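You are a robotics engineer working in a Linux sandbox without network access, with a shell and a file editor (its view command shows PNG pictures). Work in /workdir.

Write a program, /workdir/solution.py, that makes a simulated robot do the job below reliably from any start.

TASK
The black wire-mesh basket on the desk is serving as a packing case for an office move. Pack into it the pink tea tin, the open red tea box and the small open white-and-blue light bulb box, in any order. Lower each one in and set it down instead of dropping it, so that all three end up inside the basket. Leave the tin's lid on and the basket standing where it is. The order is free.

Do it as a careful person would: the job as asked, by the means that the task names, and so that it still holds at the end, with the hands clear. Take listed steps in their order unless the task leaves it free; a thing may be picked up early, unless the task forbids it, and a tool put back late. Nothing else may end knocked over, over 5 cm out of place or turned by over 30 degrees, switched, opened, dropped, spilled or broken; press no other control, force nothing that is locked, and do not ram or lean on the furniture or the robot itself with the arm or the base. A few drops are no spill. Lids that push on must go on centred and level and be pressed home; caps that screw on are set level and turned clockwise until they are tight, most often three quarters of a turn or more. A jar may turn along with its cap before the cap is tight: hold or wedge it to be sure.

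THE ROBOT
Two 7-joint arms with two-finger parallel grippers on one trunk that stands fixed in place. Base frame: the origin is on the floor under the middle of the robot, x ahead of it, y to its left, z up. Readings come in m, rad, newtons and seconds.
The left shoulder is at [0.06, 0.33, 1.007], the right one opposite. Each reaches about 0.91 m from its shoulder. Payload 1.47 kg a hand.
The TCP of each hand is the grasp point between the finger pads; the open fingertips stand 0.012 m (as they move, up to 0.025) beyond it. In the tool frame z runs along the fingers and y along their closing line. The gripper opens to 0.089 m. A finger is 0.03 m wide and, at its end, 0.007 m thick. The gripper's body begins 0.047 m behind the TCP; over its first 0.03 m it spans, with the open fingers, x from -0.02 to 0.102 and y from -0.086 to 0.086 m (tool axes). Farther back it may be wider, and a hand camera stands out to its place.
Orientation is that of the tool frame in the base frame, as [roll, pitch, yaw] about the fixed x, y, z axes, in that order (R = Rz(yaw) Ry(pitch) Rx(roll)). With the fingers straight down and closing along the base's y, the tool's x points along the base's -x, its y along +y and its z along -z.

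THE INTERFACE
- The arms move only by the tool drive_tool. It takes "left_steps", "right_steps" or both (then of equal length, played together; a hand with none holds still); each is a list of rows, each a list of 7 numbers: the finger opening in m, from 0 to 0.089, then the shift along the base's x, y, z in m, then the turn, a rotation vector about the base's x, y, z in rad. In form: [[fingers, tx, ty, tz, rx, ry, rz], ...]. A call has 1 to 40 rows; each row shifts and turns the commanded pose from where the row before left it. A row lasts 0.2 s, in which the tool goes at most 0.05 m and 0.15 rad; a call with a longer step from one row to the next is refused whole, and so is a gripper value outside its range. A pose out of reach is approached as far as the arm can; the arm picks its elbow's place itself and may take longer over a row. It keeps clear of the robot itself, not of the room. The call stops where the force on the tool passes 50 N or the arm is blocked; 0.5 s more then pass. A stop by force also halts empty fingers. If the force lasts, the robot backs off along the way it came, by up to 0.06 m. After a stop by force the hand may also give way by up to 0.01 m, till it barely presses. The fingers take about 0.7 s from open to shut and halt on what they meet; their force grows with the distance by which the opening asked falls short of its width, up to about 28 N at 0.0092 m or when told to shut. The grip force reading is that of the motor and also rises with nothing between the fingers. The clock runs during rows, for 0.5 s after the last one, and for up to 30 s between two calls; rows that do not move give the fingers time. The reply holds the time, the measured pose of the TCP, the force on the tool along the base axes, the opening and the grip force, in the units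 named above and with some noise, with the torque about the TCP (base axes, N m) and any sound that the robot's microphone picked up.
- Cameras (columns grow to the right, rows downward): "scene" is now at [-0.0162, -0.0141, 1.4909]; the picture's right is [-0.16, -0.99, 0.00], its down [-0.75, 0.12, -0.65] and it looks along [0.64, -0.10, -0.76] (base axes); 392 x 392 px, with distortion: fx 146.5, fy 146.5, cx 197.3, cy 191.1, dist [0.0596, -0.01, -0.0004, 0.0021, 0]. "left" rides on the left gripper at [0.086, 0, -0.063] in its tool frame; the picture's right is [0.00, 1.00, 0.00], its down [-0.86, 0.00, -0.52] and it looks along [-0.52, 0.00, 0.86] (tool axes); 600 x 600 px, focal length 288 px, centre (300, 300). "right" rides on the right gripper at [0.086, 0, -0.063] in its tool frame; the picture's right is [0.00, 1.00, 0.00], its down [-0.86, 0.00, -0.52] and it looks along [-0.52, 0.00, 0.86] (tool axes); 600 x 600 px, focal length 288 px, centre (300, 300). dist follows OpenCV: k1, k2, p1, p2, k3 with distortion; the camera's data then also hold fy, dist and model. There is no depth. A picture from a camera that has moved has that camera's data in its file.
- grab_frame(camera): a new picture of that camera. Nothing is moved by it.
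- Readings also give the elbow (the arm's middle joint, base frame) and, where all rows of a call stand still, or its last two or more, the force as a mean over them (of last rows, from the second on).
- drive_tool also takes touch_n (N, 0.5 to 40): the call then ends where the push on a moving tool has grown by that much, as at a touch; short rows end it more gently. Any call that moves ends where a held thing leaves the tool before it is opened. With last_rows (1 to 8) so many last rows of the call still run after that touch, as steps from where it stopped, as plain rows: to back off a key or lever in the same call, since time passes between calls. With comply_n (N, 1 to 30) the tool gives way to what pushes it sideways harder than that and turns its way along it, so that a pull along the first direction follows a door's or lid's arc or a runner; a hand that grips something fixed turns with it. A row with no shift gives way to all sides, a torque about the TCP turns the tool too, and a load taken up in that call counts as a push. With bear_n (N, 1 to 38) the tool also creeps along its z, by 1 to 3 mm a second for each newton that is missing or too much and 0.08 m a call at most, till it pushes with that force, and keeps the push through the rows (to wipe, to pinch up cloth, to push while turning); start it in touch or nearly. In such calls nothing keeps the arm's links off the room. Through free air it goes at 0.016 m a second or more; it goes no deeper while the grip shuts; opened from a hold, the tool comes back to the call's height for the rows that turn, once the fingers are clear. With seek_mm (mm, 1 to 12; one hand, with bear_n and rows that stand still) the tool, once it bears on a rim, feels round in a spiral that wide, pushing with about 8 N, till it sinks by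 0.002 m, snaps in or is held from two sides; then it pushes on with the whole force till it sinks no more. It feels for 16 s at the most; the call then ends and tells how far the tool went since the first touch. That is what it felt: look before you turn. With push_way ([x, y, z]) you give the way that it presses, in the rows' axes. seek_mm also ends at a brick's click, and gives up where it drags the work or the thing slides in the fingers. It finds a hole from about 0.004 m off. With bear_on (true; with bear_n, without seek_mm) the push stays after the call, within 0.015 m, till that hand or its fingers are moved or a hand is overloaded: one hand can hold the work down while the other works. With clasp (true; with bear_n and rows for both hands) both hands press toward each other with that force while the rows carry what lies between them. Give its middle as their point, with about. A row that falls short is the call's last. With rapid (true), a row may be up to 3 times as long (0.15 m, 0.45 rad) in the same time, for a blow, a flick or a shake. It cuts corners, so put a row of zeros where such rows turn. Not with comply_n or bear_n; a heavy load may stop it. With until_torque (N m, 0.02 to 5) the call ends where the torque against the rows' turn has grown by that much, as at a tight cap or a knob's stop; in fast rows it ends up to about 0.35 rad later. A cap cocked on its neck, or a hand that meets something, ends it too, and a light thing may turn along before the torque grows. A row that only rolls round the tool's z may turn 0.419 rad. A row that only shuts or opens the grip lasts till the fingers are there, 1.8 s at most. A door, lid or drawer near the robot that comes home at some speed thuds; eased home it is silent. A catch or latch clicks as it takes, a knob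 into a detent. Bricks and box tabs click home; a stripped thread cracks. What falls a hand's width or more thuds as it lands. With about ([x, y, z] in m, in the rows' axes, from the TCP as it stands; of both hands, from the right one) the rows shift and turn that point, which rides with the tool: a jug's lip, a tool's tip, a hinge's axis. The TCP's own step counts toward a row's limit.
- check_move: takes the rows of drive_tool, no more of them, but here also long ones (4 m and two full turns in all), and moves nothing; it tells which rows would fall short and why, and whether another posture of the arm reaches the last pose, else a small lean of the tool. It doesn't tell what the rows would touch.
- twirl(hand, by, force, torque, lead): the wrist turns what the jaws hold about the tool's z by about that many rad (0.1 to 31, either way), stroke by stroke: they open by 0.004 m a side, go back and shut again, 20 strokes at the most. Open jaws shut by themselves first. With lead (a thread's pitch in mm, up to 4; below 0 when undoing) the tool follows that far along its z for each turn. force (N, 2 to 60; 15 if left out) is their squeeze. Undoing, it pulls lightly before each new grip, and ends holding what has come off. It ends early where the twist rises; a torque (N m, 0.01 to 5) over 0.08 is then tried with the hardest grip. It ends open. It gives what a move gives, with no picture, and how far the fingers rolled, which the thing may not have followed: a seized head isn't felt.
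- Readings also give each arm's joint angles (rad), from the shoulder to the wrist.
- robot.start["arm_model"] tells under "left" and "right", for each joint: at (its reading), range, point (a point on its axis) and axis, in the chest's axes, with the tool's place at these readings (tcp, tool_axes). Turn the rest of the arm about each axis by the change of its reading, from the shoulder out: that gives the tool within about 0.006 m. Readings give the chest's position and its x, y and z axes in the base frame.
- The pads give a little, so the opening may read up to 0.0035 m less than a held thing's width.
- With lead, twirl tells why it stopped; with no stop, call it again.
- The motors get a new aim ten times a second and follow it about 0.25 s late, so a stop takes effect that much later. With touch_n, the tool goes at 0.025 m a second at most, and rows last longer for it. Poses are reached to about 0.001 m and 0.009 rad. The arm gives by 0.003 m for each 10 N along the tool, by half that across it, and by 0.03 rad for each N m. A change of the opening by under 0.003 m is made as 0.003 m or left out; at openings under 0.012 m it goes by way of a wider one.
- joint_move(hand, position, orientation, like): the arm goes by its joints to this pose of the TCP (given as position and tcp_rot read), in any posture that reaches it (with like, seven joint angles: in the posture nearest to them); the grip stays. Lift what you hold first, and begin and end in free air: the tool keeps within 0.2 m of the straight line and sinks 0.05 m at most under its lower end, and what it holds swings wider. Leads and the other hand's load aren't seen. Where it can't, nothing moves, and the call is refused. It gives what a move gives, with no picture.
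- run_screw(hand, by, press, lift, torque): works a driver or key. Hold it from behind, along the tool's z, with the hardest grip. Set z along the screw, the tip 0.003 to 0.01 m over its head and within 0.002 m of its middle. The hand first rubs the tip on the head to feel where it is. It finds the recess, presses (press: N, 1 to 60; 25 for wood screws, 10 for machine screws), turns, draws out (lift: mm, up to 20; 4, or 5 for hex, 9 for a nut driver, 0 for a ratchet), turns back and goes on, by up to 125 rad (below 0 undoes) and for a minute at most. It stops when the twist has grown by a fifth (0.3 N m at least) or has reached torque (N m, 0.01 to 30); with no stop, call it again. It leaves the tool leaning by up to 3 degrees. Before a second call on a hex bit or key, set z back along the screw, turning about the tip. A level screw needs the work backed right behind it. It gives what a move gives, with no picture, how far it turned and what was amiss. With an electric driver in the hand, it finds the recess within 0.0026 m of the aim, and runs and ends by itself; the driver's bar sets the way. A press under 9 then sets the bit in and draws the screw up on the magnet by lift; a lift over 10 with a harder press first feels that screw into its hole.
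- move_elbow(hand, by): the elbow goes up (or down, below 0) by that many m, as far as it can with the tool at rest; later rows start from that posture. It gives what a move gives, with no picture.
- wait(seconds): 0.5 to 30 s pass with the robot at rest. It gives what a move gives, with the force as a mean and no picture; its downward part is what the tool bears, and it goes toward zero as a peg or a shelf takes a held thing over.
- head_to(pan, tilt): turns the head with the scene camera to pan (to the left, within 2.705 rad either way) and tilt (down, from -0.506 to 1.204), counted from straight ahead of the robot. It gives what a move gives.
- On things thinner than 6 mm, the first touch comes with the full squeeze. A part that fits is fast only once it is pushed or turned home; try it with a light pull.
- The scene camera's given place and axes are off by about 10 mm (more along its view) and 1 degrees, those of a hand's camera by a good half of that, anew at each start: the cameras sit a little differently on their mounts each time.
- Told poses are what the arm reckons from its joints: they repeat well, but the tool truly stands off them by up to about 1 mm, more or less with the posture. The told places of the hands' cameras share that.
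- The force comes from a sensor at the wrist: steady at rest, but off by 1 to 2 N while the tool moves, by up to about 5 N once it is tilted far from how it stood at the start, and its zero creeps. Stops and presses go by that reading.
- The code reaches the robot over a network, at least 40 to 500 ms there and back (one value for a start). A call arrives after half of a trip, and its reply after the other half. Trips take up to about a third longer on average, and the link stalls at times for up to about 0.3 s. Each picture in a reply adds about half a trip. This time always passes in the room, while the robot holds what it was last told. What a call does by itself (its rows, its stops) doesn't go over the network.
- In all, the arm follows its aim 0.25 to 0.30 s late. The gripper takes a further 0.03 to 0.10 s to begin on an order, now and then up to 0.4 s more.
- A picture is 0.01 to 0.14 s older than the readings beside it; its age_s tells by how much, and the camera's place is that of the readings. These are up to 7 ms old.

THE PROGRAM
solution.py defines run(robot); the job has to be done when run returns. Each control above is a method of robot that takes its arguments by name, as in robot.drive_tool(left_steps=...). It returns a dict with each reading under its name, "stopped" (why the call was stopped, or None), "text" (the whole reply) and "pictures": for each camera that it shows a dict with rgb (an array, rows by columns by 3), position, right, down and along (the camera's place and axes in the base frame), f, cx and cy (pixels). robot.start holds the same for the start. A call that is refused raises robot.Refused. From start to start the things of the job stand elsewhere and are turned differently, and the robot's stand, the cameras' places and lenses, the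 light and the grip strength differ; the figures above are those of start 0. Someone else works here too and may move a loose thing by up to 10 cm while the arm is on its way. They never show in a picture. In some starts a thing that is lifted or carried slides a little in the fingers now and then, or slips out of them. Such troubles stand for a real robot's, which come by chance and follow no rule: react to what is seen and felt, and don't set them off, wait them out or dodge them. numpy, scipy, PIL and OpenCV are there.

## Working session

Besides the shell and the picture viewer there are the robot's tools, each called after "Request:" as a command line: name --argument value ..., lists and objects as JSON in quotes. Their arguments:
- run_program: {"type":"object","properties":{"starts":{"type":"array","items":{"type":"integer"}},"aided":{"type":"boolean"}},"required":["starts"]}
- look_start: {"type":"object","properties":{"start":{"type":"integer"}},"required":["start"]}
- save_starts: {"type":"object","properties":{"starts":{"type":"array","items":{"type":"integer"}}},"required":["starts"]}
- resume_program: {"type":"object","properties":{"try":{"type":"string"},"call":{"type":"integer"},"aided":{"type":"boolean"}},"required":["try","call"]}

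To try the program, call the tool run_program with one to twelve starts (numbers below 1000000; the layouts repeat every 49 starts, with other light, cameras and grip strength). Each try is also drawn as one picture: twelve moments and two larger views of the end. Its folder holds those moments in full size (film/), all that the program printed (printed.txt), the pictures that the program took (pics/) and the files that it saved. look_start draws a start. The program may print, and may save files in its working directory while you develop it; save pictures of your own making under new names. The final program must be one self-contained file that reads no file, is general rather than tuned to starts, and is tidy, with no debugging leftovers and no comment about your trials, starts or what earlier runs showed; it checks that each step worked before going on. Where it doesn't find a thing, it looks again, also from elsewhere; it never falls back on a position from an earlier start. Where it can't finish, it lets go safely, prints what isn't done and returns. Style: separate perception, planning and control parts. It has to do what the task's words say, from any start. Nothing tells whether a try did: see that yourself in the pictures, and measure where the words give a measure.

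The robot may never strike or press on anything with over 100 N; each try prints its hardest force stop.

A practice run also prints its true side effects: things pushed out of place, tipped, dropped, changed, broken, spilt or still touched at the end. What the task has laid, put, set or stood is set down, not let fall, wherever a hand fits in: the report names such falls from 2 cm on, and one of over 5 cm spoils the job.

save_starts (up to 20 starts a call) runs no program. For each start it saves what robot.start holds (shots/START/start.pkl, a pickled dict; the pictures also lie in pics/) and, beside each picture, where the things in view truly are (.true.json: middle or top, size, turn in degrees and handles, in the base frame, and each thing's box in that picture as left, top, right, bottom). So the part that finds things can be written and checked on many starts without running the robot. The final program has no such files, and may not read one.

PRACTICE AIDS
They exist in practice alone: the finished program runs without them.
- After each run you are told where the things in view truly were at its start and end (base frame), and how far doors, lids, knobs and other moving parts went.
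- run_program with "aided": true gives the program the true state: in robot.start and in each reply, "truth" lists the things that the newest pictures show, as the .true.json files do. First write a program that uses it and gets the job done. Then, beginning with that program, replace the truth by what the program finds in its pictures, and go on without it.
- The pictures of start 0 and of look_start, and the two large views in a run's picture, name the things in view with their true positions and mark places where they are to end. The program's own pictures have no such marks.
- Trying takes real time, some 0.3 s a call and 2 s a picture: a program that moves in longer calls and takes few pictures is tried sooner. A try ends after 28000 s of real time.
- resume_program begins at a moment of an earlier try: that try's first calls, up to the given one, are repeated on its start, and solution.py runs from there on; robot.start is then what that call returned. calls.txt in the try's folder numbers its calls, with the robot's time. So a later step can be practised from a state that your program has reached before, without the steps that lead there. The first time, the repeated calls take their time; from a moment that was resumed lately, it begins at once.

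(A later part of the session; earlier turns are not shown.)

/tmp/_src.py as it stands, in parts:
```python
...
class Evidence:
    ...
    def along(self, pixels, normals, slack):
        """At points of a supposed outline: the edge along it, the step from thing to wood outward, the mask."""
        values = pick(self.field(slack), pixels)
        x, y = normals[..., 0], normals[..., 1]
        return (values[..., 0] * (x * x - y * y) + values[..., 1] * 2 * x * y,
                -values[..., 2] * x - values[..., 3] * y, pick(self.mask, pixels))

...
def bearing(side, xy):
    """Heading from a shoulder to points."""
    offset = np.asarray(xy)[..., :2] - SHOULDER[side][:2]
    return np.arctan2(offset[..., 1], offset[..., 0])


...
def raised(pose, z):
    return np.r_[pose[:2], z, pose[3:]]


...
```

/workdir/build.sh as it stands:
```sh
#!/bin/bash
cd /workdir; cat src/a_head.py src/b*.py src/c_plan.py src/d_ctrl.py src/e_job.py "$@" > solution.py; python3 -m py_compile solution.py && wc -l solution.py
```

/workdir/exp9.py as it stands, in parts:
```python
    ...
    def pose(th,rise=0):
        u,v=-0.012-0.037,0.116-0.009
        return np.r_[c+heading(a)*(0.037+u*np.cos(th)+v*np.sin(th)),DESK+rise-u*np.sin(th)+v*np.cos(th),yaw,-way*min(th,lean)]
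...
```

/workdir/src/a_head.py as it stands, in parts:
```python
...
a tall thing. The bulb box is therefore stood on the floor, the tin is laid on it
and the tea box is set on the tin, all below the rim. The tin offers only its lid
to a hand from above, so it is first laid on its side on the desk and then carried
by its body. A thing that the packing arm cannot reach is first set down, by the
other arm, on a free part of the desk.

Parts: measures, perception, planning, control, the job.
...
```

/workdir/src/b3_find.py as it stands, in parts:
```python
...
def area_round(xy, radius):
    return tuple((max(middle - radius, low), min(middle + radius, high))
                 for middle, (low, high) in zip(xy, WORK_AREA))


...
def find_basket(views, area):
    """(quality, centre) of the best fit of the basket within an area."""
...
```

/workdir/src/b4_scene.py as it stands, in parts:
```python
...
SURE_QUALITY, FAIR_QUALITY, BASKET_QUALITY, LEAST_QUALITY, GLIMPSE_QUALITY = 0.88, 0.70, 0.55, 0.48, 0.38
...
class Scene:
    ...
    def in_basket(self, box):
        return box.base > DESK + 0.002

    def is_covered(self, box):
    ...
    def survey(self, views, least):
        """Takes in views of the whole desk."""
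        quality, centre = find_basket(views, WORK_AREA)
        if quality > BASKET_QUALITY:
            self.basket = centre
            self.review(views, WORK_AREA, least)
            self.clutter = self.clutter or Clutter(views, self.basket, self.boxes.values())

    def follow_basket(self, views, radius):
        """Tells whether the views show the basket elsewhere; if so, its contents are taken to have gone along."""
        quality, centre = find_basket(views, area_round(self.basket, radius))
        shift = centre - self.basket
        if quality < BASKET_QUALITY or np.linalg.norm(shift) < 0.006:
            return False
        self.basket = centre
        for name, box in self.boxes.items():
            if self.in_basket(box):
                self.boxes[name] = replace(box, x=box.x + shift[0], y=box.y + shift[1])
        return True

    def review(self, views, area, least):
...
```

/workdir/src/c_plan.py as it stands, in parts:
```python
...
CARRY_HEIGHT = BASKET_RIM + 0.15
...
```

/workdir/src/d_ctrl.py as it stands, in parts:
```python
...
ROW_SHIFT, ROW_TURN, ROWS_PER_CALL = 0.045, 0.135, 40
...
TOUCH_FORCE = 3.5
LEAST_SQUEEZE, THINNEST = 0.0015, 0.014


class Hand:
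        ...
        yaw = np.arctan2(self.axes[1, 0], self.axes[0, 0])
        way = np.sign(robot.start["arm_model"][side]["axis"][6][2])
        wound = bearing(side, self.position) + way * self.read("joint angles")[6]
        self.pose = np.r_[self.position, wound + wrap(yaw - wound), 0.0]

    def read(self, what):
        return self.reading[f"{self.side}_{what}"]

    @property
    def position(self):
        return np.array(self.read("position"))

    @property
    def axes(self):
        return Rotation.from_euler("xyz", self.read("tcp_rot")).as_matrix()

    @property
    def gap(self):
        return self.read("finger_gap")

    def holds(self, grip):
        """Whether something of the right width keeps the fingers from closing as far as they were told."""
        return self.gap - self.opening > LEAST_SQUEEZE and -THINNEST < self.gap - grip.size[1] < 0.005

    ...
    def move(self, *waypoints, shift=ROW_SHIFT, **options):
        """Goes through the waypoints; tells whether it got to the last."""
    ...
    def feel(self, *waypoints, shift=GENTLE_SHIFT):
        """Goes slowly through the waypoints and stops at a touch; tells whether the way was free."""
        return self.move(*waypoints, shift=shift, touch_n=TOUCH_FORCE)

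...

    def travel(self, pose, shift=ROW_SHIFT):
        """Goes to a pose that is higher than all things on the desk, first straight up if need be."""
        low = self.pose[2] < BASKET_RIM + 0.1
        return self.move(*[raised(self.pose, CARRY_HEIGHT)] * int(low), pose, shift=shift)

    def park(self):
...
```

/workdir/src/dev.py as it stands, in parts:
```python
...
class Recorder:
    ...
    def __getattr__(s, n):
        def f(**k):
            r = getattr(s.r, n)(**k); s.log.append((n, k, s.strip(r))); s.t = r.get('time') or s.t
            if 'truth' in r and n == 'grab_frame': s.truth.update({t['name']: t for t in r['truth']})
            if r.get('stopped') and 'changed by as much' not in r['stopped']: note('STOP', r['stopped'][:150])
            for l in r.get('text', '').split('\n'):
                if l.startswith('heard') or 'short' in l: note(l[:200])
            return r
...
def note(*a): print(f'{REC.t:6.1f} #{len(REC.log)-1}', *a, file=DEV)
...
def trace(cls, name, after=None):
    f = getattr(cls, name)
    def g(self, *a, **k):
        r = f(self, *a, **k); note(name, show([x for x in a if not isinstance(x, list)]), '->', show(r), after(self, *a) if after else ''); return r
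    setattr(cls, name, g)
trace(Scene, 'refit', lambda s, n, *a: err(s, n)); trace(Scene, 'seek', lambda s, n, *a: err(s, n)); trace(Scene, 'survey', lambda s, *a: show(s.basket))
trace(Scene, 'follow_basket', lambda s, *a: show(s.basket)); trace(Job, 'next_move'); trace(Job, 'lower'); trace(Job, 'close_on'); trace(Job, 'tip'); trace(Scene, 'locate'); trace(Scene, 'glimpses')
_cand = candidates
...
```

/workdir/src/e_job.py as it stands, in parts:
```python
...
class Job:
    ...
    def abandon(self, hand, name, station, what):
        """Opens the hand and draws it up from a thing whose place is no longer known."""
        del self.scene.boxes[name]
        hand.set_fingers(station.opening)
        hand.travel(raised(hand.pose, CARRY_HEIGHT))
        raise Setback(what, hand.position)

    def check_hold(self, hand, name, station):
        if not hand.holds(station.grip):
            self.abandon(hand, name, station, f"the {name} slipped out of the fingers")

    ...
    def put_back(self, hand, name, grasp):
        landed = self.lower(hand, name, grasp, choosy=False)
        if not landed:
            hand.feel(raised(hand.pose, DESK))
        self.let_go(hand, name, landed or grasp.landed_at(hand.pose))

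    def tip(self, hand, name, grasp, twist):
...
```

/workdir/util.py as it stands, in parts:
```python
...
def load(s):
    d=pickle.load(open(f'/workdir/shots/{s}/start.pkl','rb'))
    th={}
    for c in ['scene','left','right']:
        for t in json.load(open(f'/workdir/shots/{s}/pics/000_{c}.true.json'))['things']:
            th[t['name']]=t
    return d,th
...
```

```bash
cd /workdir && python3 - <<'E'
import pickle,numpy as np
for run,h,a,b in (('024_start249','right',85,99),('018_start17','right',20,32),('024_start399','right',168,195)):
    log=pickle.load(open(f'runs/{run}/log.pkl','rb'));print(run)
    for i in range(a,b):
        n,k,r=log[i]
        if h+'_steps' not in k: continue
        rows=np.array(k[h+'_steps'])
        print(i,len(rows),np.round(rows[:,1:4].sum(0),3),'p',np.round(r[h+'_position'],3),'q',np.round(r[h+'_joint angles'],2),(r['stopped'] or '')[:60], [l[:110] for l in r['text'].split('\n') if 'short' in l or 'reach' in l])
E
```

```text
024_start249
86 3 [0. 0. 0.] p [ 0.551 -0.4    0.858] q [-2.11 -0.69  1.81  2.05  0.8   1.06  0.61]  []
87 20 [ 0.04  -0.147 -0.057] p [ 0.585 -0.522  0.834] q [-3.06 -1.45  1.55  1.13  1.66  2.27  0.31]  ['right hand out of reach, approached as far as the arm can: row 16 (row 16: joint 1 at its end (1 is at the sho']
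88 3 [0. 0. 0.] p [ 0.584 -0.523  0.834] q [-3.06 -1.45  1.56  1.14  1.66  2.27  0.31]  []
89 9 [0.001 0.    0.356] p [ 0.584 -0.521  0.849] q [-3.06 -1.39  1.61  1.13  1.58  2.25  0.32]  ['right hand out of reach, approached as far as the arm can: row 1 (row 1: joint 1 at its end (1 is at the shoul']
90 20 [-0.164 -0.075  0.333] p [ 0.584 -0.52   0.862] q [-3.06 -1.37  1.6   1.13  1.57  2.26  0.32]  ['right hand out of reach, approached as far as the arm can: row 1 (row 1: joint 1 at its end (1 is at the shoul']
92 20 [ 0.028 -0.011  0.319] p [ 0.584 -0.518  0.872] q [-3.06 -1.35  1.59  1.12  1.56  2.28  0.33]  ['right hand out of reach, approached as far as the arm can: row 1 (row 1: joint 1 at its end (1 is at the shoul']
94 22 [-0.078  0.16   0.309] p [ 0.584 -0.516  0.882] q [-3.06 -1.34  1.59  1.11  1.56  2.29  0.34]  ['right hand out of reach, approached as far as the arm can: row 1 (row 1: joint 1 at its end (1 is at the shoul']
96 12 [-0.006  0.012  0.308] p [ 0.584 -0.514  0.894] q [-3.06 -1.29  1.63  1.1   1.49  2.27  0.35]  ['right hand out of reach, approached as far as the arm can: row 1 (row 1: joint 1 at its end (1 is at the shoul']
97 13 [-0.006  0.01   0.296] p [ 0.578 -0.505  1.19 ] q [-2.91 -0.91  1.21  0.78  1.28  2.22  0.54]  []
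98 7 [-0.163 -0.078 -0.009] p [ 0.417 -0.584  1.181] q [-2.32 -1.2   0.7   2.02  1.21  1.72 -0.83]  []
018_start17
20 8 [ 0.327  0.104 -0.029] p [ 0.627 -0.366  1.191] q [-0.05  0.43 -0.02  0.84  0.01  1.8  -0.19]  []
21 7 [-0.     0.    -0.215] p [ 0.627 -0.367  0.976] q [-0.04  0.32 -0.02  1.6   0.    1.21 -0.19]  []
23 17 [-0.004  0.032 -0.075] p [ 0.624 -0.334  0.9  ] q [ 0.    0.37 -0.01  1.76  0.    1.01 -0.08]  []
25 14 [-0.001  0.009 -0.058] p [ 0.622 -0.326  0.843] q [ 0.    0.44  0.    1.82  0.    0.87 -0.1 ]  []
27 3 [0. 0. 0.] p [ 0.623 -0.326  0.843] q [ 0.    0.44  0.    1.82  0.    0.87 -0.1 ]  []
28 12 [-0.075 -0.007  0.007] p [ 0.547 -0.333  0.85 ] q [-1.17  0.45  1.31  2.65  0.69 -0.54 -0.91]  []
29 3 [0. 0. 0.] p [ 0.547 -0.333  0.85 ] q [-1.17  0.47  1.31  2.66  0.68 -0.55 -0.91]  []
30 4 [ 0.   -0.    0.15] p [ 0.548 -0.333  1.   ] q [-2.99  0.32  3.    2.62  0.24  0.1  -0.32]  []
31 9 [-0.053 -0.12   0.181] p [ 0.495 -0.453  1.181] q [-2.54  0.63  2.53  2.07 -0.54  1.09  0.4 ]  []
024_start399
168 30 [ 0.29   0.397 -0.03 ] p [ 0.592 -0.073  1.191] q [ 2.83 -0.84 -1.56  0.84 -0.63  1.8  -2.  ]  []
169 8 [-0.002  0.002 -0.253] p [ 0.59  -0.073  0.938] q [ 2.91 -1.19 -1.75  0.95 -0.68  1.84 -1.91]  []
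171 17 [-0.003  0.033 -0.075] p [ 0.586 -0.04   0.862] q [ 2.93 -1.27 -1.83  1.05 -0.71  1.67 -1.9 ]  []
173 12 [ 0.004  0.003 -0.049] p [ 0.59  -0.037  0.813] q [ 2.94 -1.34 -1.86  1.06 -0.75  1.6  -1.9 ]  []
175 3 [0. 0. 0.] p [ 0.59  -0.037  0.814] q [ 2.94 -1.34 -1.86  1.06 -0.75  1.6  -1.9 ]  []
176 13 [-0.003 -0.039  0.376] p [ 0.587 -0.076  1.189] q [ 2.82 -0.85 -1.53  0.83 -0.66  1.83 -1.96]  []
177 25 [-0.01   0.251  0.001] p [0.579 0.096 1.189] q [ 3.06 -0.8  -1.6   1.06 -0.97  1.42  0.21]  ['right hand out of reach, approached as far as the arm can: row 18 (row 18: joint 1 at its end (1 is at the sho']
179 8 [-0.003  0.079  0.001] p [0.579 0.097 1.189] q [ 3.06 -0.79 -1.61  1.05 -0.98  1.42  0.23]  ['right hand out of reach, approached as far as the arm can: row 1 (row 1: joint 1 at its end (1 is at the shoul']
180 8 [0.01  0.068 0.001] p [0.579 0.098 1.189] q [ 3.06 -0.79 -1.61  1.06 -0.98  1.4   0.25]  ['right hand out of reach, approached as far as the arm can: row 1 (row 1: joint 1 at its end (1 is at the shoul']
182 7 [0.01  0.068 0.001] p [0.579 0.098 1.189] q [ 3.06 -0.78 -1.61  1.06 -0.98  1.41  0.27]  ['right hand out of reach, approached as far as the arm can: row 1 (row 1: joint 1 at its end (1 is at the shoul']
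183 7 [-0.003  0.078  0.001] p [0.58  0.098 1.188] q [ 3.06 -0.78 -1.62  1.06 -0.98  1.41  0.28]  ['right hand out of reach, approached as far as the arm can: row 1 (row 1: joint 1 at its end (1 is at the shoul']
185 8 [-0.003  0.078  0.002] p [0.579 0.098 1.188] q [ 3.06 -0.8  -1.59  1.06 -1.02  1.43  0.32]  ['right hand out of reach, approached as far as the arm can: row 1 (row 1: joint 1 at its end (1 is at the shoul']
186 24 [ 0.007 -0.174  0.002] p [0.58  0.095 1.189] q [ 3.06 -0.8  -1.56  1.09 -1.08  1.44  0.44]  ['right hand out of reach, approached as far as the arm can: row 2 (row 2: joint 1 at its end (1 is at the shoul']
187 19 [ 0.007 -0.171  0.001] p [ 0.587 -0.076  1.189] q [ 2.85 -1.   -1.23  0.83 -0.96  1.92 -1.87]  []
188 40 [-0.  -0.  -0.2] p [ 0.588 -0.077  1.09 ] q [ 2.89 -1.12 -1.33  0.84 -0.92  2.   -1.83] stopped in row 20 (right hand): the held thing left the tool []
189 3 [0. 0. 0.] p [ 0.587 -0.077  1.09 ] q [ 2.89 -1.12 -1.33  0.84 -0.92  2.   -1.83]  []
190 5 [ 0.    -0.     0.048] p [ 0.588 -0.077  1.138] q [ 2.89 -1.05 -1.3   0.81 -0.92  1.98 -1.86]  []
191 3 [-0.003 -0.038  0.077] p [ 0.584 -0.116  1.215] q [ 2.76 -0.94 -1.21  0.83 -0.92  1.95 -1.93]  []
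193 1 [-0.    -0.001  0.003] p [ 0.585 -0.117  1.217] q [ 2.76 -0.93 -1.21  0.83 -0.92  1.95 -1.93]  []
```

```bash
cd /workdir && python3 - <<'E'
import re
def sub(f,a,b):
    s=open(f).read(); assert s.count(a)==1,(f,a,s.count(a)); open(f,'w').write(s.replace(a,b))
sub('src/d_ctrl.py','''LEAST_SQUEEZE, THINNEST = 0.0015, 0.014
''','''LEAST_SQUEEZE, THINNEST = 0.0015, 0.014
WOUND_SHOULDER = 2.3
''')
sub('src/d_ctrl.py','''    def holds(self, grip):''','''    @property
    def is_high(self):
        return self.position[2] > BASKET_RIM + 0.1

    def holds(self, grip):''')
sub('src/d_ctrl.py','''    def travel(self, pose, shift=ROW_SHIFT):
        """Goes to a pose that is higher than all things on the desk, first straight up if need be."""
        low = self.pose[2] < BASKET_RIM + 0.1
        return self.move(*[raised(self.pose, CARRY_HEIGHT)] * int(low), pose, shift=shift)
''','''    def rise(self, shift=ROW_SHIFT):
        """Goes straight up over all things on the desk; with a joint at its stop, that goes only bit by bit."""
        for _ in range(10):
            if self.is_high or not self.move(raised(self.pose, CARRY_HEIGHT), shift=shift) and self.reading["stopped"]:
                break
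        return self.is_high

    def unwind(self):
        """Swings a shoulder that has wound up toward its stops back to its usual posture; tells whether it did."""
        angles = self.read("joint angles")
        if abs(angles[0]) + abs(angles[2]) < WOUND_SHOULDER or not self.is_high:
            return False
        usual = [-OUTWARD[self.side] * bearing(self.side, self.position), 0.3, 0.0, angles[3], 0.0, *angles[5:]]
        try:
            self.reading = self.robot.joint_move(hand=self.side, position=self.read("position"),
                                                 orientation=self.read("tcp_rot"), like=list(map(float, usual)))
        except self.robot.Refused:
            return False
        return True

    def travel(self, pose, shift=ROW_SHIFT):
        """Goes over all things on the desk to a high pose; tells whether it got there."""
        arrived = self.rise(shift) and self.move(pose, shift=shift)
        return self.move(pose, shift=shift) if self.unwind() else arrived
''')
sub('src/e_job.py','''        hand.travel(raised(hand.pose, CARRY_HEIGHT))
        raise''','''        hand.rise()
        raise''')
sub('src/e_job.py','''        if not landed:
            hand.feel(raised(hand.pose, DESK))
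''','''        if not landed:
            hand.feel(raised(hand.pose, DESK))
            self.check_hold(hand, name, grasp)
''')
sub('src/b4_scene.py','''        return box.base > DESK + 0.002
''','''        return box.base > DESK + 0.002 and np.linalg.norm(box.xy - self.basket) < FOOT_RADIUS
''')
sub('src/b4_scene.py','''        if quality > BASKET_QUALITY:
            self.basket = centre
            self.review''','''        if quality > BASKET_QUALITY:
            self.place_basket(centre)
            self.review''')
sub('src/b4_scene.py','''    def follow_basket(self, views, radius):
        """Tells whether the views show the basket elsewhere; if so, its contents are taken to have gone along."""
        quality, centre = find_basket(views, area_round(self.basket, radius))
        shift = centre - self.basket
        if quality < BASKET_QUALITY or np.linalg.norm(shift) < 0.006:
            return False
        self.basket = centre
        for name, box in self.boxes.items():
            if self.in_basket(box):
                self.boxes[name] = replace(box, x=box.x + shift[0], y=box.y + shift[1])
        return True
''','''    def place_basket(self, centre):
        """Notes where the basket stands; its contents are taken to have gone along."""
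        for name, box in self.boxes.items():
            if self.in_basket(box):
                x, y = box.xy + centre - self.basket
                self.boxes[name] = replace(box, x=x, y=y)
        self.basket = centre

    def follow_basket(self, views, radius):
        """Tells whether the views show the basket elsewhere, and notes that."""
        quality, centre = find_basket(views, area_round(self.basket, radius))
        moved = quality > BASKET_QUALITY and np.linalg.norm(centre - self.basket) > 0.006
        if moved:
            self.place_basket(centre)
        return moved
''')
sub('src/dev.py',"trace(Scene, 'locate');","trace(Scene, 'locate'); trace(Job, 'put_back');")
sub('src/dev.py',"            if r.get('stopped') and","            if n == 'joint_move': note('UNWIND', k['hand'], np.round(s.log[-2][2].get(k['hand'] + '_joint angles', 0), 2), '->', np.round(r[k['hand'] + '_joint angles'], 2))\n            if r.get('stopped') and")
E
cat src/b3_find.py | sed -n 1,111p
```

```text
WORK_AREA = ((0.34, 0.86), (-0.85, 0.85))


def area_round(xy, radius):
    return tuple((max(middle - radius, low), min(middle + radius, high))
                 for middle, (low, high) in zip(xy, WORK_AREA))


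def within(area, xy):
    return all(low <= value <= high for value, (low, high) in zip(xy, area))


def best_apart(places, scores, count, spacing=0.03):
    """The best-scoring places that are not next to a better one."""
    chosen = []
    while len(chosen) < count and len(places):
        chosen.append(places[np.argmax(scores)])
        far = np.linalg.norm(places[:, :2] - chosen[-1][:2], axis=1) > spacing
        places, scores = places[far], scores[far]
    return chosen


def resting_sizes(name):
    """A thing's edges for each face that it can rest on, its own foot first."""
    long, short, high = SIZE[name]
    return list(dict.fromkeys([(long, short, high), (max(long, high), min(long, high), short), (high, short, long)]))


def looks_like(name, colours):
    solid, pink, red, views = colours.T
    own = {TIN: pink > 0.15, TEA: (red > 0.025) & (pink < 0.25), BULB: (pink < 0.12) & (red < 0.04)}[name]
    return own & (solid > 0.72) & (views > 0.9)


def candidates(name, views, area, base, known, basket):
    """Fits (quality, box) of a thing on a level within an area, over all its resting faces."""
    cells = plane_points(area, 0.01, 0.0).reshape(-1, 3)
    inside = np.linalg.norm(cells[:, :2] - basket, axis=1) - FOOT_RADIUS
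    cells = cells[inside > 0.025 if base == DESK else inside < -0.02]
    for box in known:
        cells = cells[box.distance(cells + [0, 0, base + 0.03]) > 0.02]
    if not len(cells):
        return []
    overview = [Evidence(view, np.r_[view.place[:2] + 0.15, base], basket=basket) for view in views]
    found = []
    for size in resting_sizes(name):
        outline = Outline(name, size, base)
        slim = Outline(name, (min(size[:2]) * 0.8,) * 2 + size[2:], base)
        spots = cells[slim.colours(overview, cells)[:, 0] > 0.6]
        period = np.pi / 2 if size[0] == size[1] else np.pi
        yaws = np.arange(0, period, 0.018 / size[0])
        places = (spots[:, None] + yaws[:, None] * [0, 0, 1]).reshape(-1, 3)
        places = places[looks_like(name, outline.colours(overview, places))]
        if not len(places):
            continue
        match, sight = np.sum([outline.match(evidence, places, 0.004, 3) for evidence in overview], 0)
        for place in best_apart(places, match / (sight + 1), 3):
            close = [Evidence(view, outline.box(place).middle, known, basket) for view in views]
            close = [evidence for evidence in close if outline.match(evidence, place[None], 0.004)[1] > 0.2]
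            if close:
                place = outline.settle(close, place)
                quality, sight = outline.quality(close, place)
                if sight > 1.2 and looks_like(name, outline.colours(close, place[None])):
                    found.append((quality, outline.box(place)))
    return sorted(found, key=lambda fit: -fit[0])


def basket_match(evidence, centres, slack, count=48):
    """For each centre: how well the picture shows the basket's rim and foot, and the share in sight."""
    match, sight = 0.0, 0.0
    for radius, z, weight in BASKET_RINGS:
        points = ring(centres, radius, z, count)
        pixels = evidence.view.project(points)
        normals = unit((np.roll(pixels, 1, -2) - np.roll(pixels, -1, -2))[..., ::-1] * [1, -1])
        edge, _, visible = evidence.along(pixels, normals, slack)
        match, sight = match + weight * edge.mean(-1), sight + weight * visible.mean(-1)
    return match, sight


BASKET_RINGS = ((0.129, BASKET_RIM - 0.002, 0.3), (0.124, BASKET_RIM - 0.002, 0.3), (0.1085, DESK + 0.027, 0.4))


def find_basket(views, area):
    """(quality, centre) of the best fit of the basket within an area."""
    evidences = [Evidence(view, np.r_[view.place[:2] + 0.1, BASKET_RIM - 0.1]) for view in views]
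    centres = plane_points(area, 0.008).reshape(-1, 3)[:, :2]
    for stride in (0.004, 0.002, 0.001, 0.0005):
        match, sight = np.sum([basket_match(e, centres, max(stride, 0.001), 24 if stride > 0.002 else 96)
                               for e in evidences], 0)
        best = np.argmax(match)
        centre, quality = centres[best], match[best] / (sight[best] + 0.2)
        centres = centre + stride / 2 * grid(*[np.arange(-3, 4)] * 2)
    return quality, centre


def find_desk_edge(views):
    """(x at y = 0, slope) of the desk's near edge."""
    evidences = [Evidence(view, np.r_[view.place[:2], DESK]) for view in views]
    lines = grid(np.arange(0.28, 0.52, 0.003), np.arange(-0.15, 0.151, 0.006))
    y = np.linspace(-0.7, 0.7, 36)
    points = np.stack(np.broadcast_arrays(lines[:, :1] + lines[:, 1:] * y, y, DESK), -1)
    score = 0.0
    for evidence in evidences:
        pixels = evidence.view.project(points)
        normals = unit(np.gradient(pixels, axis=1)[..., ::-1] * [1, -1])
        normals *= np.sign(((evidence.view.project(points + [0.01, 0, 0]) - pixels) * normals).sum(-1, keepdims=True))
        edge, step, _ = evidence.along(pixels, normals, 0.003)
        score = score + (edge + step).sum(1)
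    return lines[np.argmax(score)]
```

```bash
cd /workdir && cat src/b1_view.py src/b2_fit.py
```

```text
# =============================================================================
# Perception
# =============================================================================

DESK_AREA = ((0.30, 1.15), (-1.0, 1.0))
FINGER_OUTLINE = ((0.0, 0.018), (0.008, 0.018), (0.015, -0.015), (0.038, -0.045), (0.0, -0.045))
PALM_ROW = 520
FAINT_EDGE = 0.06
WOOD_TONES = np.array([0.33, 0.48])


def plane_points(area, step, z=DESK):
    """A level lattice of points; rows run along x, columns along y."""
    x, y = np.meshgrid(np.arange(*area[0], step), np.arange(*area[1], step), indexing="ij")
    return np.stack([x, y, np.full_like(x, z)], -1)


def pick(image, pixels):
    """An image's values at pixel positions of any shape; zero outside it."""
    flat = pixels.reshape(-1, 2).astype(np.float32)
    padded = np.vstack([flat, np.zeros((1024 - len(flat) % 1024, 2), np.float32)]).reshape(-1, 1024, 2)
    values = cv2.remap(image, padded, None, cv2.INTER_LINEAR).reshape(-1, *image.shape[2:])
    return values[:len(flat)].reshape(pixels.shape[:-1] + image.shape[2:])


def ramp(values, low, high):
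    return np.clip((values - low) / (high - low), 0, 1)


def blur(image, sigma):
    return cv2.GaussianBlur(image, (0, 0), sigma)


class View:
    """A hand camera's picture, corrected for the camera's seat on its mount and for its colour cast."""

    def __init__(self, picture, gap=FULL_OPENING, load=None):
        self.rgb = picture["rgb"]
        self.focal = picture["f"]
        self.centre = np.array([picture["cx"], picture["cy"]]) - 0.5
        self.told_place = np.array(picture["position"], float)
        self.told_axes = np.stack([picture["right"], picture["down"], picture["along"]], 1)
        self.gap, self.load = gap, load
        self.cast = np.zeros(2)
        self.seat(np.zeros(6))

    def seat(self, mount):
        self.place = self.told_place + self.told_axes @ mount[:3]
        self.axes = self.told_axes @ Rotation.from_rotvec(mount[3:]).as_matrix()

    def project(self, points):
        local = (points - self.place) @ self.axes
        return self.centre + self.focal * local[..., :2] / np.maximum(local[..., 2:], 1e-3)

    def on_desk(self, pixels):
        rays = np.c_[(pixels - self.centre) / self.focal, np.ones(len(pixels))] @ self.axes.T
        return self.place + rays * (DESK - self.place[2]) / np.minimum(rays[:, 2:], -1e-3)

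    def from_tool(self, points):
        return self.told_place + (points - CAMERA_ON_TOOL) @ CAMERA_AXES @ self.told_axes.T

    def blank(self, mask, points, margin=3):
        """Clears, in a mask, the outline of a convex body."""
        outline = cv2.convexHull(self.project(points).clip(-3000, 3000).astype(np.int32))
        cv2.fillConvexPoly(mask, outline, 0)
        cv2.polylines(mask, [outline], True, 0, 2 * margin)

    def past_fingers(self, margin=3):
        """Mask of what neither the hand nor its load (corners in the tool frame) covers."""
        mask = np.ones(self.rgb.shape[:2], np.uint8)
        mask[PALM_ROW:] = 0
        for way in (-1, 1):
            finger = np.array([(x, way * (self.gap / 2 + out), z) for x in (-0.016, 0.016) for out, z in FINGER_OUTLINE])
            self.blank(mask, self.from_tool(finger), margin)
        if self.load is not None:
            self.blank(mask, self.from_tool(self.load), 4 * margin)
        return mask

    @property
    def tones(self):
        """Log brightness, red over green, and green over blue."""
        red, green, blue = cv2.split(np.log(blur(self.rgb.astype(np.float32), 0.8) + 6))
        return (red + green + blue) / 3, red - green - float(self.cast[0]), green - blue - float(self.cast[1])

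    @cached_property
    def colours(self):
        """How far (0 to 1) each pixel is anything but desk wood, the tin's pink, and the tea box's red."""
        _, warm, yellow = self.tones
        rosy = ramp(warm - 0.7 * yellow, 0.15, 0.30)
        wood = ramp(warm - 0.25 * yellow, 0.07, 0.16) * ramp(yellow, 0.05, 0.15) * (1 - rosy)
        red = ramp(warm, 0.75, 0.95)
        return cv2.merge([1 - wood, rosy * (1 - red) * (1 - ramp(yellow, 0.0, 0.12)), red])

    @cached_property
    def edges(self):
        """Strength (0 to 1) times the cosine and the sine of twice the direction across each edge."""
        tones = cv2.merge(self.tones) * np.float32([1.0, 2.0, 1.5])
        across, down = (cv2.Sobel(tones, -1, *way, scale=1 / 8) for way in ((1, 0), (0, 1)))
        xx, yy, xy = (across * across).sum(2), (down * down).sum(2), (across * down).sum(2)
        return cv2.merge([xx - yy, 2 * xy]) / (xx + yy + FAINT_EDGE ** 2)[..., None]


def desk_matches(first, second, reach):
    """Pairs of desk points at which two views show the same bit of texture."""
    step, half = 0.002, 9
    points = plane_points(DESK_AREA, step)
    textures, shared = [], np.ones(points.shape[:2], np.uint8)
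    for view in (first, second):
        pixels = view.project(points)
        shade = pick(np.log(view.rgb.mean(2, dtype=np.float32) + 8), pixels)
        textures.append(blur(shade, 0.8) - blur(shade, 5))
        shared &= pick(view.past_fingers(25), pixels)
    shared = cv2.erode(shared, np.ones((21, 21), np.uint8), borderValue=0)
    wide = half + reach
    shared[:wide], shared[-wide:], shared[:, :wide], shared[:, -wide:] = 0, 0, 0, 0
    corners = cv2.goodFeaturesToTrack(textures[0], 150, 0.002, 8, mask=shared, blockSize=9)
    pairs = []
    for col, row in [] if corners is None else corners[:, 0].astype(int):
        fit = cv2.matchTemplate(textures[1][row - wide:row + wide + 1, col - wide:col + wide + 1],
                                textures[0][row - half:row + half + 1, col - half:col + half + 1],
                                cv2.TM_CCOEFF_NORMED)
        i, j = np.unravel_index(fit.argmax(), fit.shape)
        if fit[i, j] > 0.75 and 0 < min(i, j) and max(i, j) < 2 * reach:
            shift = [i + vertex(fit[i - 1:i + 2, j]) - reach, j + vertex(fit[i, j - 1:j + 2]) - reach, 0]
            pairs.append((points[row, col], points[row, col] + step * np.array(shift)))
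    return np.array(pairs).reshape(-1, 2, 3)


def vertex(three):
    """Where the parabola through three evenly spaced values peaks, from the middle one."""
    return (three[0] - three[2]) / min(2 * (three[0] - 2 * three[1] + three[2]), -1e-9)


def colour_cast(views):
    """How much redder and yellower than usual a camera's views show the desk's wood."""
    points = plane_points(((0.45, 0.80), (-0.6, 0.6)), 0.005)
    samples = []
    for view in views:
        pixels = view.project(points)
        samples.append(pick(cv2.merge(view.tones[1:]), pixels)[pick(view.past_fingers(), pixels) > 0])
    return np.median(np.vstack(samples), 0) - WOOD_TONES


def calibrate(views):
    """A camera's seat on its mount (shift, turn): the one at which its views agree about the desk top."""
    mount = np.zeros(6)
    for reach, tolerances in ((25, (0.01, 0.003, 0.001)), (5, (0.0005,))):
        matches = []
        for first, second in itertools.combinations(views, 2):
            pairs = desk_matches(first, second, reach)
            matches.append((first, second, first.project(pairs[:, 0]), second.project(pairs[:, 1])))

        def misfit(trial, tolerance):
            for view in views:
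                view.seat(trial)
            errors = []
            for first, second, here, there in matches:
                spot = first.on_desk(here)
                error = (second.on_desk(there) - spot)[:, :2]
                across = unit(np.cross(second.place - first.place, spot - first.place)[:, :2])
                errors += [(error * across).sum(1), (error * across[:, ::-1] * [1, -1]).sum(1)]
            errors = np.concatenate(errors) / tolerance
            return np.r_[np.sign(errors) * np.sqrt(np.log1p(errors ** 2)), trial / 0.01]

        for tolerance in tolerances:
            mount = least_squares(misfit, mount, x_scale=0.01, args=(tolerance,), max_nfev=40).x
        for view in views:
            view.seat(mount)
    return mount


class Evidence:
    """What one view says about outlines near a point, leaving out what is known to stand in front."""

    def __init__(self, view, near, screens=(), basket=None):
        self.view = view
        self.scale = view.focal / np.linalg.norm(near - view.place)
        self.mask = view.past_fingers()
        for box in screens:
            if np.linalg.norm(box.middle - view.place) < np.linalg.norm(near - view.place):
                view.blank(self.mask, box.points(CORNERS), 1)
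        if basket is not None:
            rim = ring(basket, RIM_RADIUS, BASKET_RIM - 0.004, 48)
            for piece in np.stack([rim, np.roll(rim, 1, 0)], 1):
                depth = ((piece - view.place) @ view.axes[:, 2]).min()
                if depth > 0.03:
                    view.blank(self.mask, piece, int(0.007 * view.focal / depth))
        self.slack, self.smeared = None, None

    def field(self, slack):
        """Edges and the slope of 'not wood', smeared over so many metres."""
        if slack != self.slack:
            sigma = max(slack * self.scale, 0.7)
            solid = self.view.colours[..., 0]
            slope = [cv2.Sobel(solid, -1, *way, scale=2.5 * np.hypot(sigma, 1) / 8) for way in ((1, 0), (0, 1))]
            layers = np.dstack([self.view.edges * np.hypot(sigma / 1.5, 1), *slope])
            self.slack, self.smeared = slack, blur(layers.astype(np.float32) * self.mask[..., None], sigma)
        return self.smeared

    def along(self, pixels, normals, slack):
        """At points of a supposed outline: the edge along it, the step from thing to wood outward, the mask."""
        values = pick(self.field(slack), pixels)
        x, y = normals[..., 0], normals[..., 1]
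        return (values[..., 0] * (x * x - y * y) + values[..., 1] * 2 * x * y,
                -values[..., 2] * x - values[..., 3] * y, pick(self.mask, pixels))

    def colours_at(self, points):
        """Sums, over the last axis but one of the points, of the three colours and of what is visible."""
        pixels = self.view.project(points)
        visible = pick(self.mask, pixels)[..., None].astype(np.float32)
        return np.concatenate([pick(self.view.colours, pixels) * visible, visible], -1).sum(-2)


def ring(centre, radius, z, count):
    around = radius * heading(np.arange(count) * 2 * np.pi / count)
    xy = np.asarray(centre)[..., None, :] + around
    return np.concatenate([xy, np.full(xy.shape[:-1] + (1,), z)], -1)


def placed(points, places):
    """Points of a thing's own frame for each of its places (x, y, yaw)."""
    cos, sin = np.cos(places[:, 2:]), np.sin(places[:, 2:])
    x, y, z = points.T
    return np.stack([places[:, :1] + cos * x - sin * y, places[:, 1:2] + sin * x + cos * y, z + 0 * cos], -1)


EDGE_MIDDLES = np.array([f for f in grid(*[(-1, 0, 1)] * 3) if np.abs(f).sum() == 2])
EDGE_WAYS = 1 - np.abs(EDGE_MIDDLES)
CORE = grid((-0.7, 0, 0.7), (-0.7, 0, 0.7), (-0.6, 0.1, 0.8))
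# For each thing, standing and lying, as pictures show it: its own height; how far its top edges, its
# long corners and its bottom edges lie within its hull; how far its middle is sunk below the hull's.
OUTLINES = {(TIN, True): (0.1135, 0.0023, 0.0070, 0.0028, 0.0), (TIN, False): (0.116, 0.0040, 0.0070, 0.0040, 0.0025),
            (BULB, True): (0.120, 0.0035, 0.0013, 0.0012, 0.0), (BULB, False): (0.120, 0.0024, 0.0013, 0.0024, 0.0),
            (TEA, True): (0.080, 0.0045, 0.0020, 0.0010, 0.0), (TEA, False): (0.080, 0.0028, 0.0020, 0.0028, 0.0)}


class Outline:
    """The edges of a thing that rests on one of its faces."""

    def __init__(self, name, size, base):
        self.size, self.base = tuple(size), base
        own_up = np.array(size) == SIZE[name][2]
        height, top, corner, bottom, sunk = OUTLINES[name, bool(own_up[2])]
        self.half = np.where(own_up, height, size) / 2
        self.middle = np.array([0, 0, base + self.half[2] - sunk])
        end = EDGE_MIDDLES @ own_up
        insets = np.select([end > 0, end < 0], [top, bottom], corner)
        middles = self.middle + EDGE_MIDDLES * (self.half - insets[:, None] * ~own_up)
        self.ends = [middles + way * EDGE_WAYS * self.half for way in (-0.72, 0.72)]

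    def match(self, evidence, places, slack, count=6):
        """For each place: how well the picture shows this outline, and the share of it that is in sight."""
        view = evidence.view
        ends = [view.project(placed(end, places)) for end in self.ends]
        offset = view.place[:2] - places[:, :2]
        eye = np.c_[(offset * heading(places[:, 2])).sum(1), (offset * heading(places[:, 2] + np.pi / 2)).sum(1),
                    np.full(len(places), view.place[2] - self.middle[2])]
        faces = (eye[:, None] * EDGE_MIDDLES > self.half).sum(-1)
        run = ends[1] - ends[0]
        normals = unit(run[..., ::-1] * [1, -1])
        inside = view.project(placed(self.middle[None], places))
        normals *= np.sign(((ends[0] - inside) * normals).sum(-1, keepdims=True))
        pixels = ends[0][:, :, None] + run[:, :, None] * ((np.arange(count) + 0.5) / count)[:, None]
        edge, step, visible = (v.mean(2) for v in evidence.along(pixels, normals[:, :, None], slack))
        weights = np.linalg.norm(run, axis=-1) * (faces > 0)
        weights /= weights.sum(1, keepdims=True) + 1e-9
        return (weights * (edge + 0.7 * step * (faces == 1))).sum(1), (weights * visible).sum(1)

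    def support(self, evidences, places, slack, count=6):
        return sum(self.match(evidence, places, slack, count)[0] for evidence in evidences)

    def settle(self, evidences, place, strides=(0.004, 0.002, 0.001, 0.0004)):
        """The nearby place that the pictures support best."""
        steps = grid(*[np.arange(-2, 3)] * 3) * [1, 1, 1 / self.half[:2].max()]
        for stride in strides:
            trials = place + stride * steps
            place = trials[np.argmax(self.support(evidences, trials, max(stride, 0.001), 10))]
        return place

    def colours(self, evidences, places):
        """Shares of the silhouette that are not wood, pink and red, and the number of views of it."""
        core = placed(self.middle + CORE * self.half, places)
        sums = sum(evidence.colours_at(core) for evidence in evidences)
        return np.c_[sums[:, :3] / (sums[:, 3:] + 1), sums[:, 3] / len(CORE)]

    def quality(self, evidences, place):
        """Mean match over what is in sight, and how many whole views that amounts to."""
        match, sight = np.sum([self.match(evidence, place[None], 0.001, 16) for evidence in evidences], 0)[:, 0]
        return match / (sight + 0.1), sight

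    def box(self, place):
        return Box(*place, self.size, self.base)
```

```bash
cd /workdir && python3 - <<'E'
def sub(f,a,b):
    s=open(f).read(); assert s.count(a)==1,(f,a,s.count(a)); open(f,'w').write(s.replace(a,b))
sub('src/d_ctrl.py','''            if self.is_high or not self.move(raised(self.pose, CARRY_HEIGHT), shift=shift) and self.reading["stopped"]:
                break
''','''            if not self.is_high:
                self.move(raised(self.pose, CARRY_HEIGHT), shift=shift)
            if self.is_high or self.reading["stopped"]:
                break
''')
sub('src/a_head.py','''and the tea box is set on the tin, all below the rim. The tin offers only its lid
to a hand from above, so it is first laid on its side on the desk and then carried
by its body. A thing that the packing arm cannot reach is first set down, by the
other arm, on a free part of the desk.
''','''and the tea box is set on the tin, all below the rim; the tea box goes before the
tin only where it stands in the tin's way. The tin offers only its lid to a hand
from above, so it is first laid on its side on the desk and then carried by its
body. A thing that the packing arm cannot reach is first set down, by the other
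arm, on a free part of the desk.
''')
E
./build.sh src/dev.py; cat tout.py | head -40
```

```text
1591 solution.py
import pickle,glob,sys,numpy as np
for f in sorted(glob.glob('runs/*/log.pkl')):
    run=f.split('/')[1]
    if not any(run.startswith(p) for p in sys.argv[1:]): continue
    L=pickle.load(open(f,'rb'));T={};t0=p0=None
    for i,(n,k,r) in enumerate(L):
        if n in('grab_frame','start'): T.update({t['name']:t for t in r.get('truth',[])})
        if n!='drive_tool': continue
        s='left' if 'left_steps' in k else 'right';rows=np.array(k[s+'_steps'])
        if not rows[:,1:].any(): t0=r['time'];p0=np.array(r[s+'_position'])
        if 'left the tool' in (r['stopped'] or ''):
            name=min(('tea tin','tea box','light bulb box'),key=lambda m:np.linalg.norm(np.array(T[m]['centre'][:2])-p0[:2]) if T[m]['centre'][2]<1.0 else 0)
            after=[t for n2,k2,r2 in L[i:i+10] if n2=='grab_frame' for t in r2.get('truth',[]) if t['name']==name]
            p=np.array(r[s+'_position']);print(run,name,f"t {r['time']-t0:.1f} rise {p[2]-p0[2]:.2f} side {np.linalg.norm((p-p0)[:2]):.2f}",after and f"-> {np.linalg.norm(np.array(after[0]['centre'][:2])-p[:2]):.2f} away tilt {after[0]['tilt']} z {after[0]['centre'][2]}")
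```

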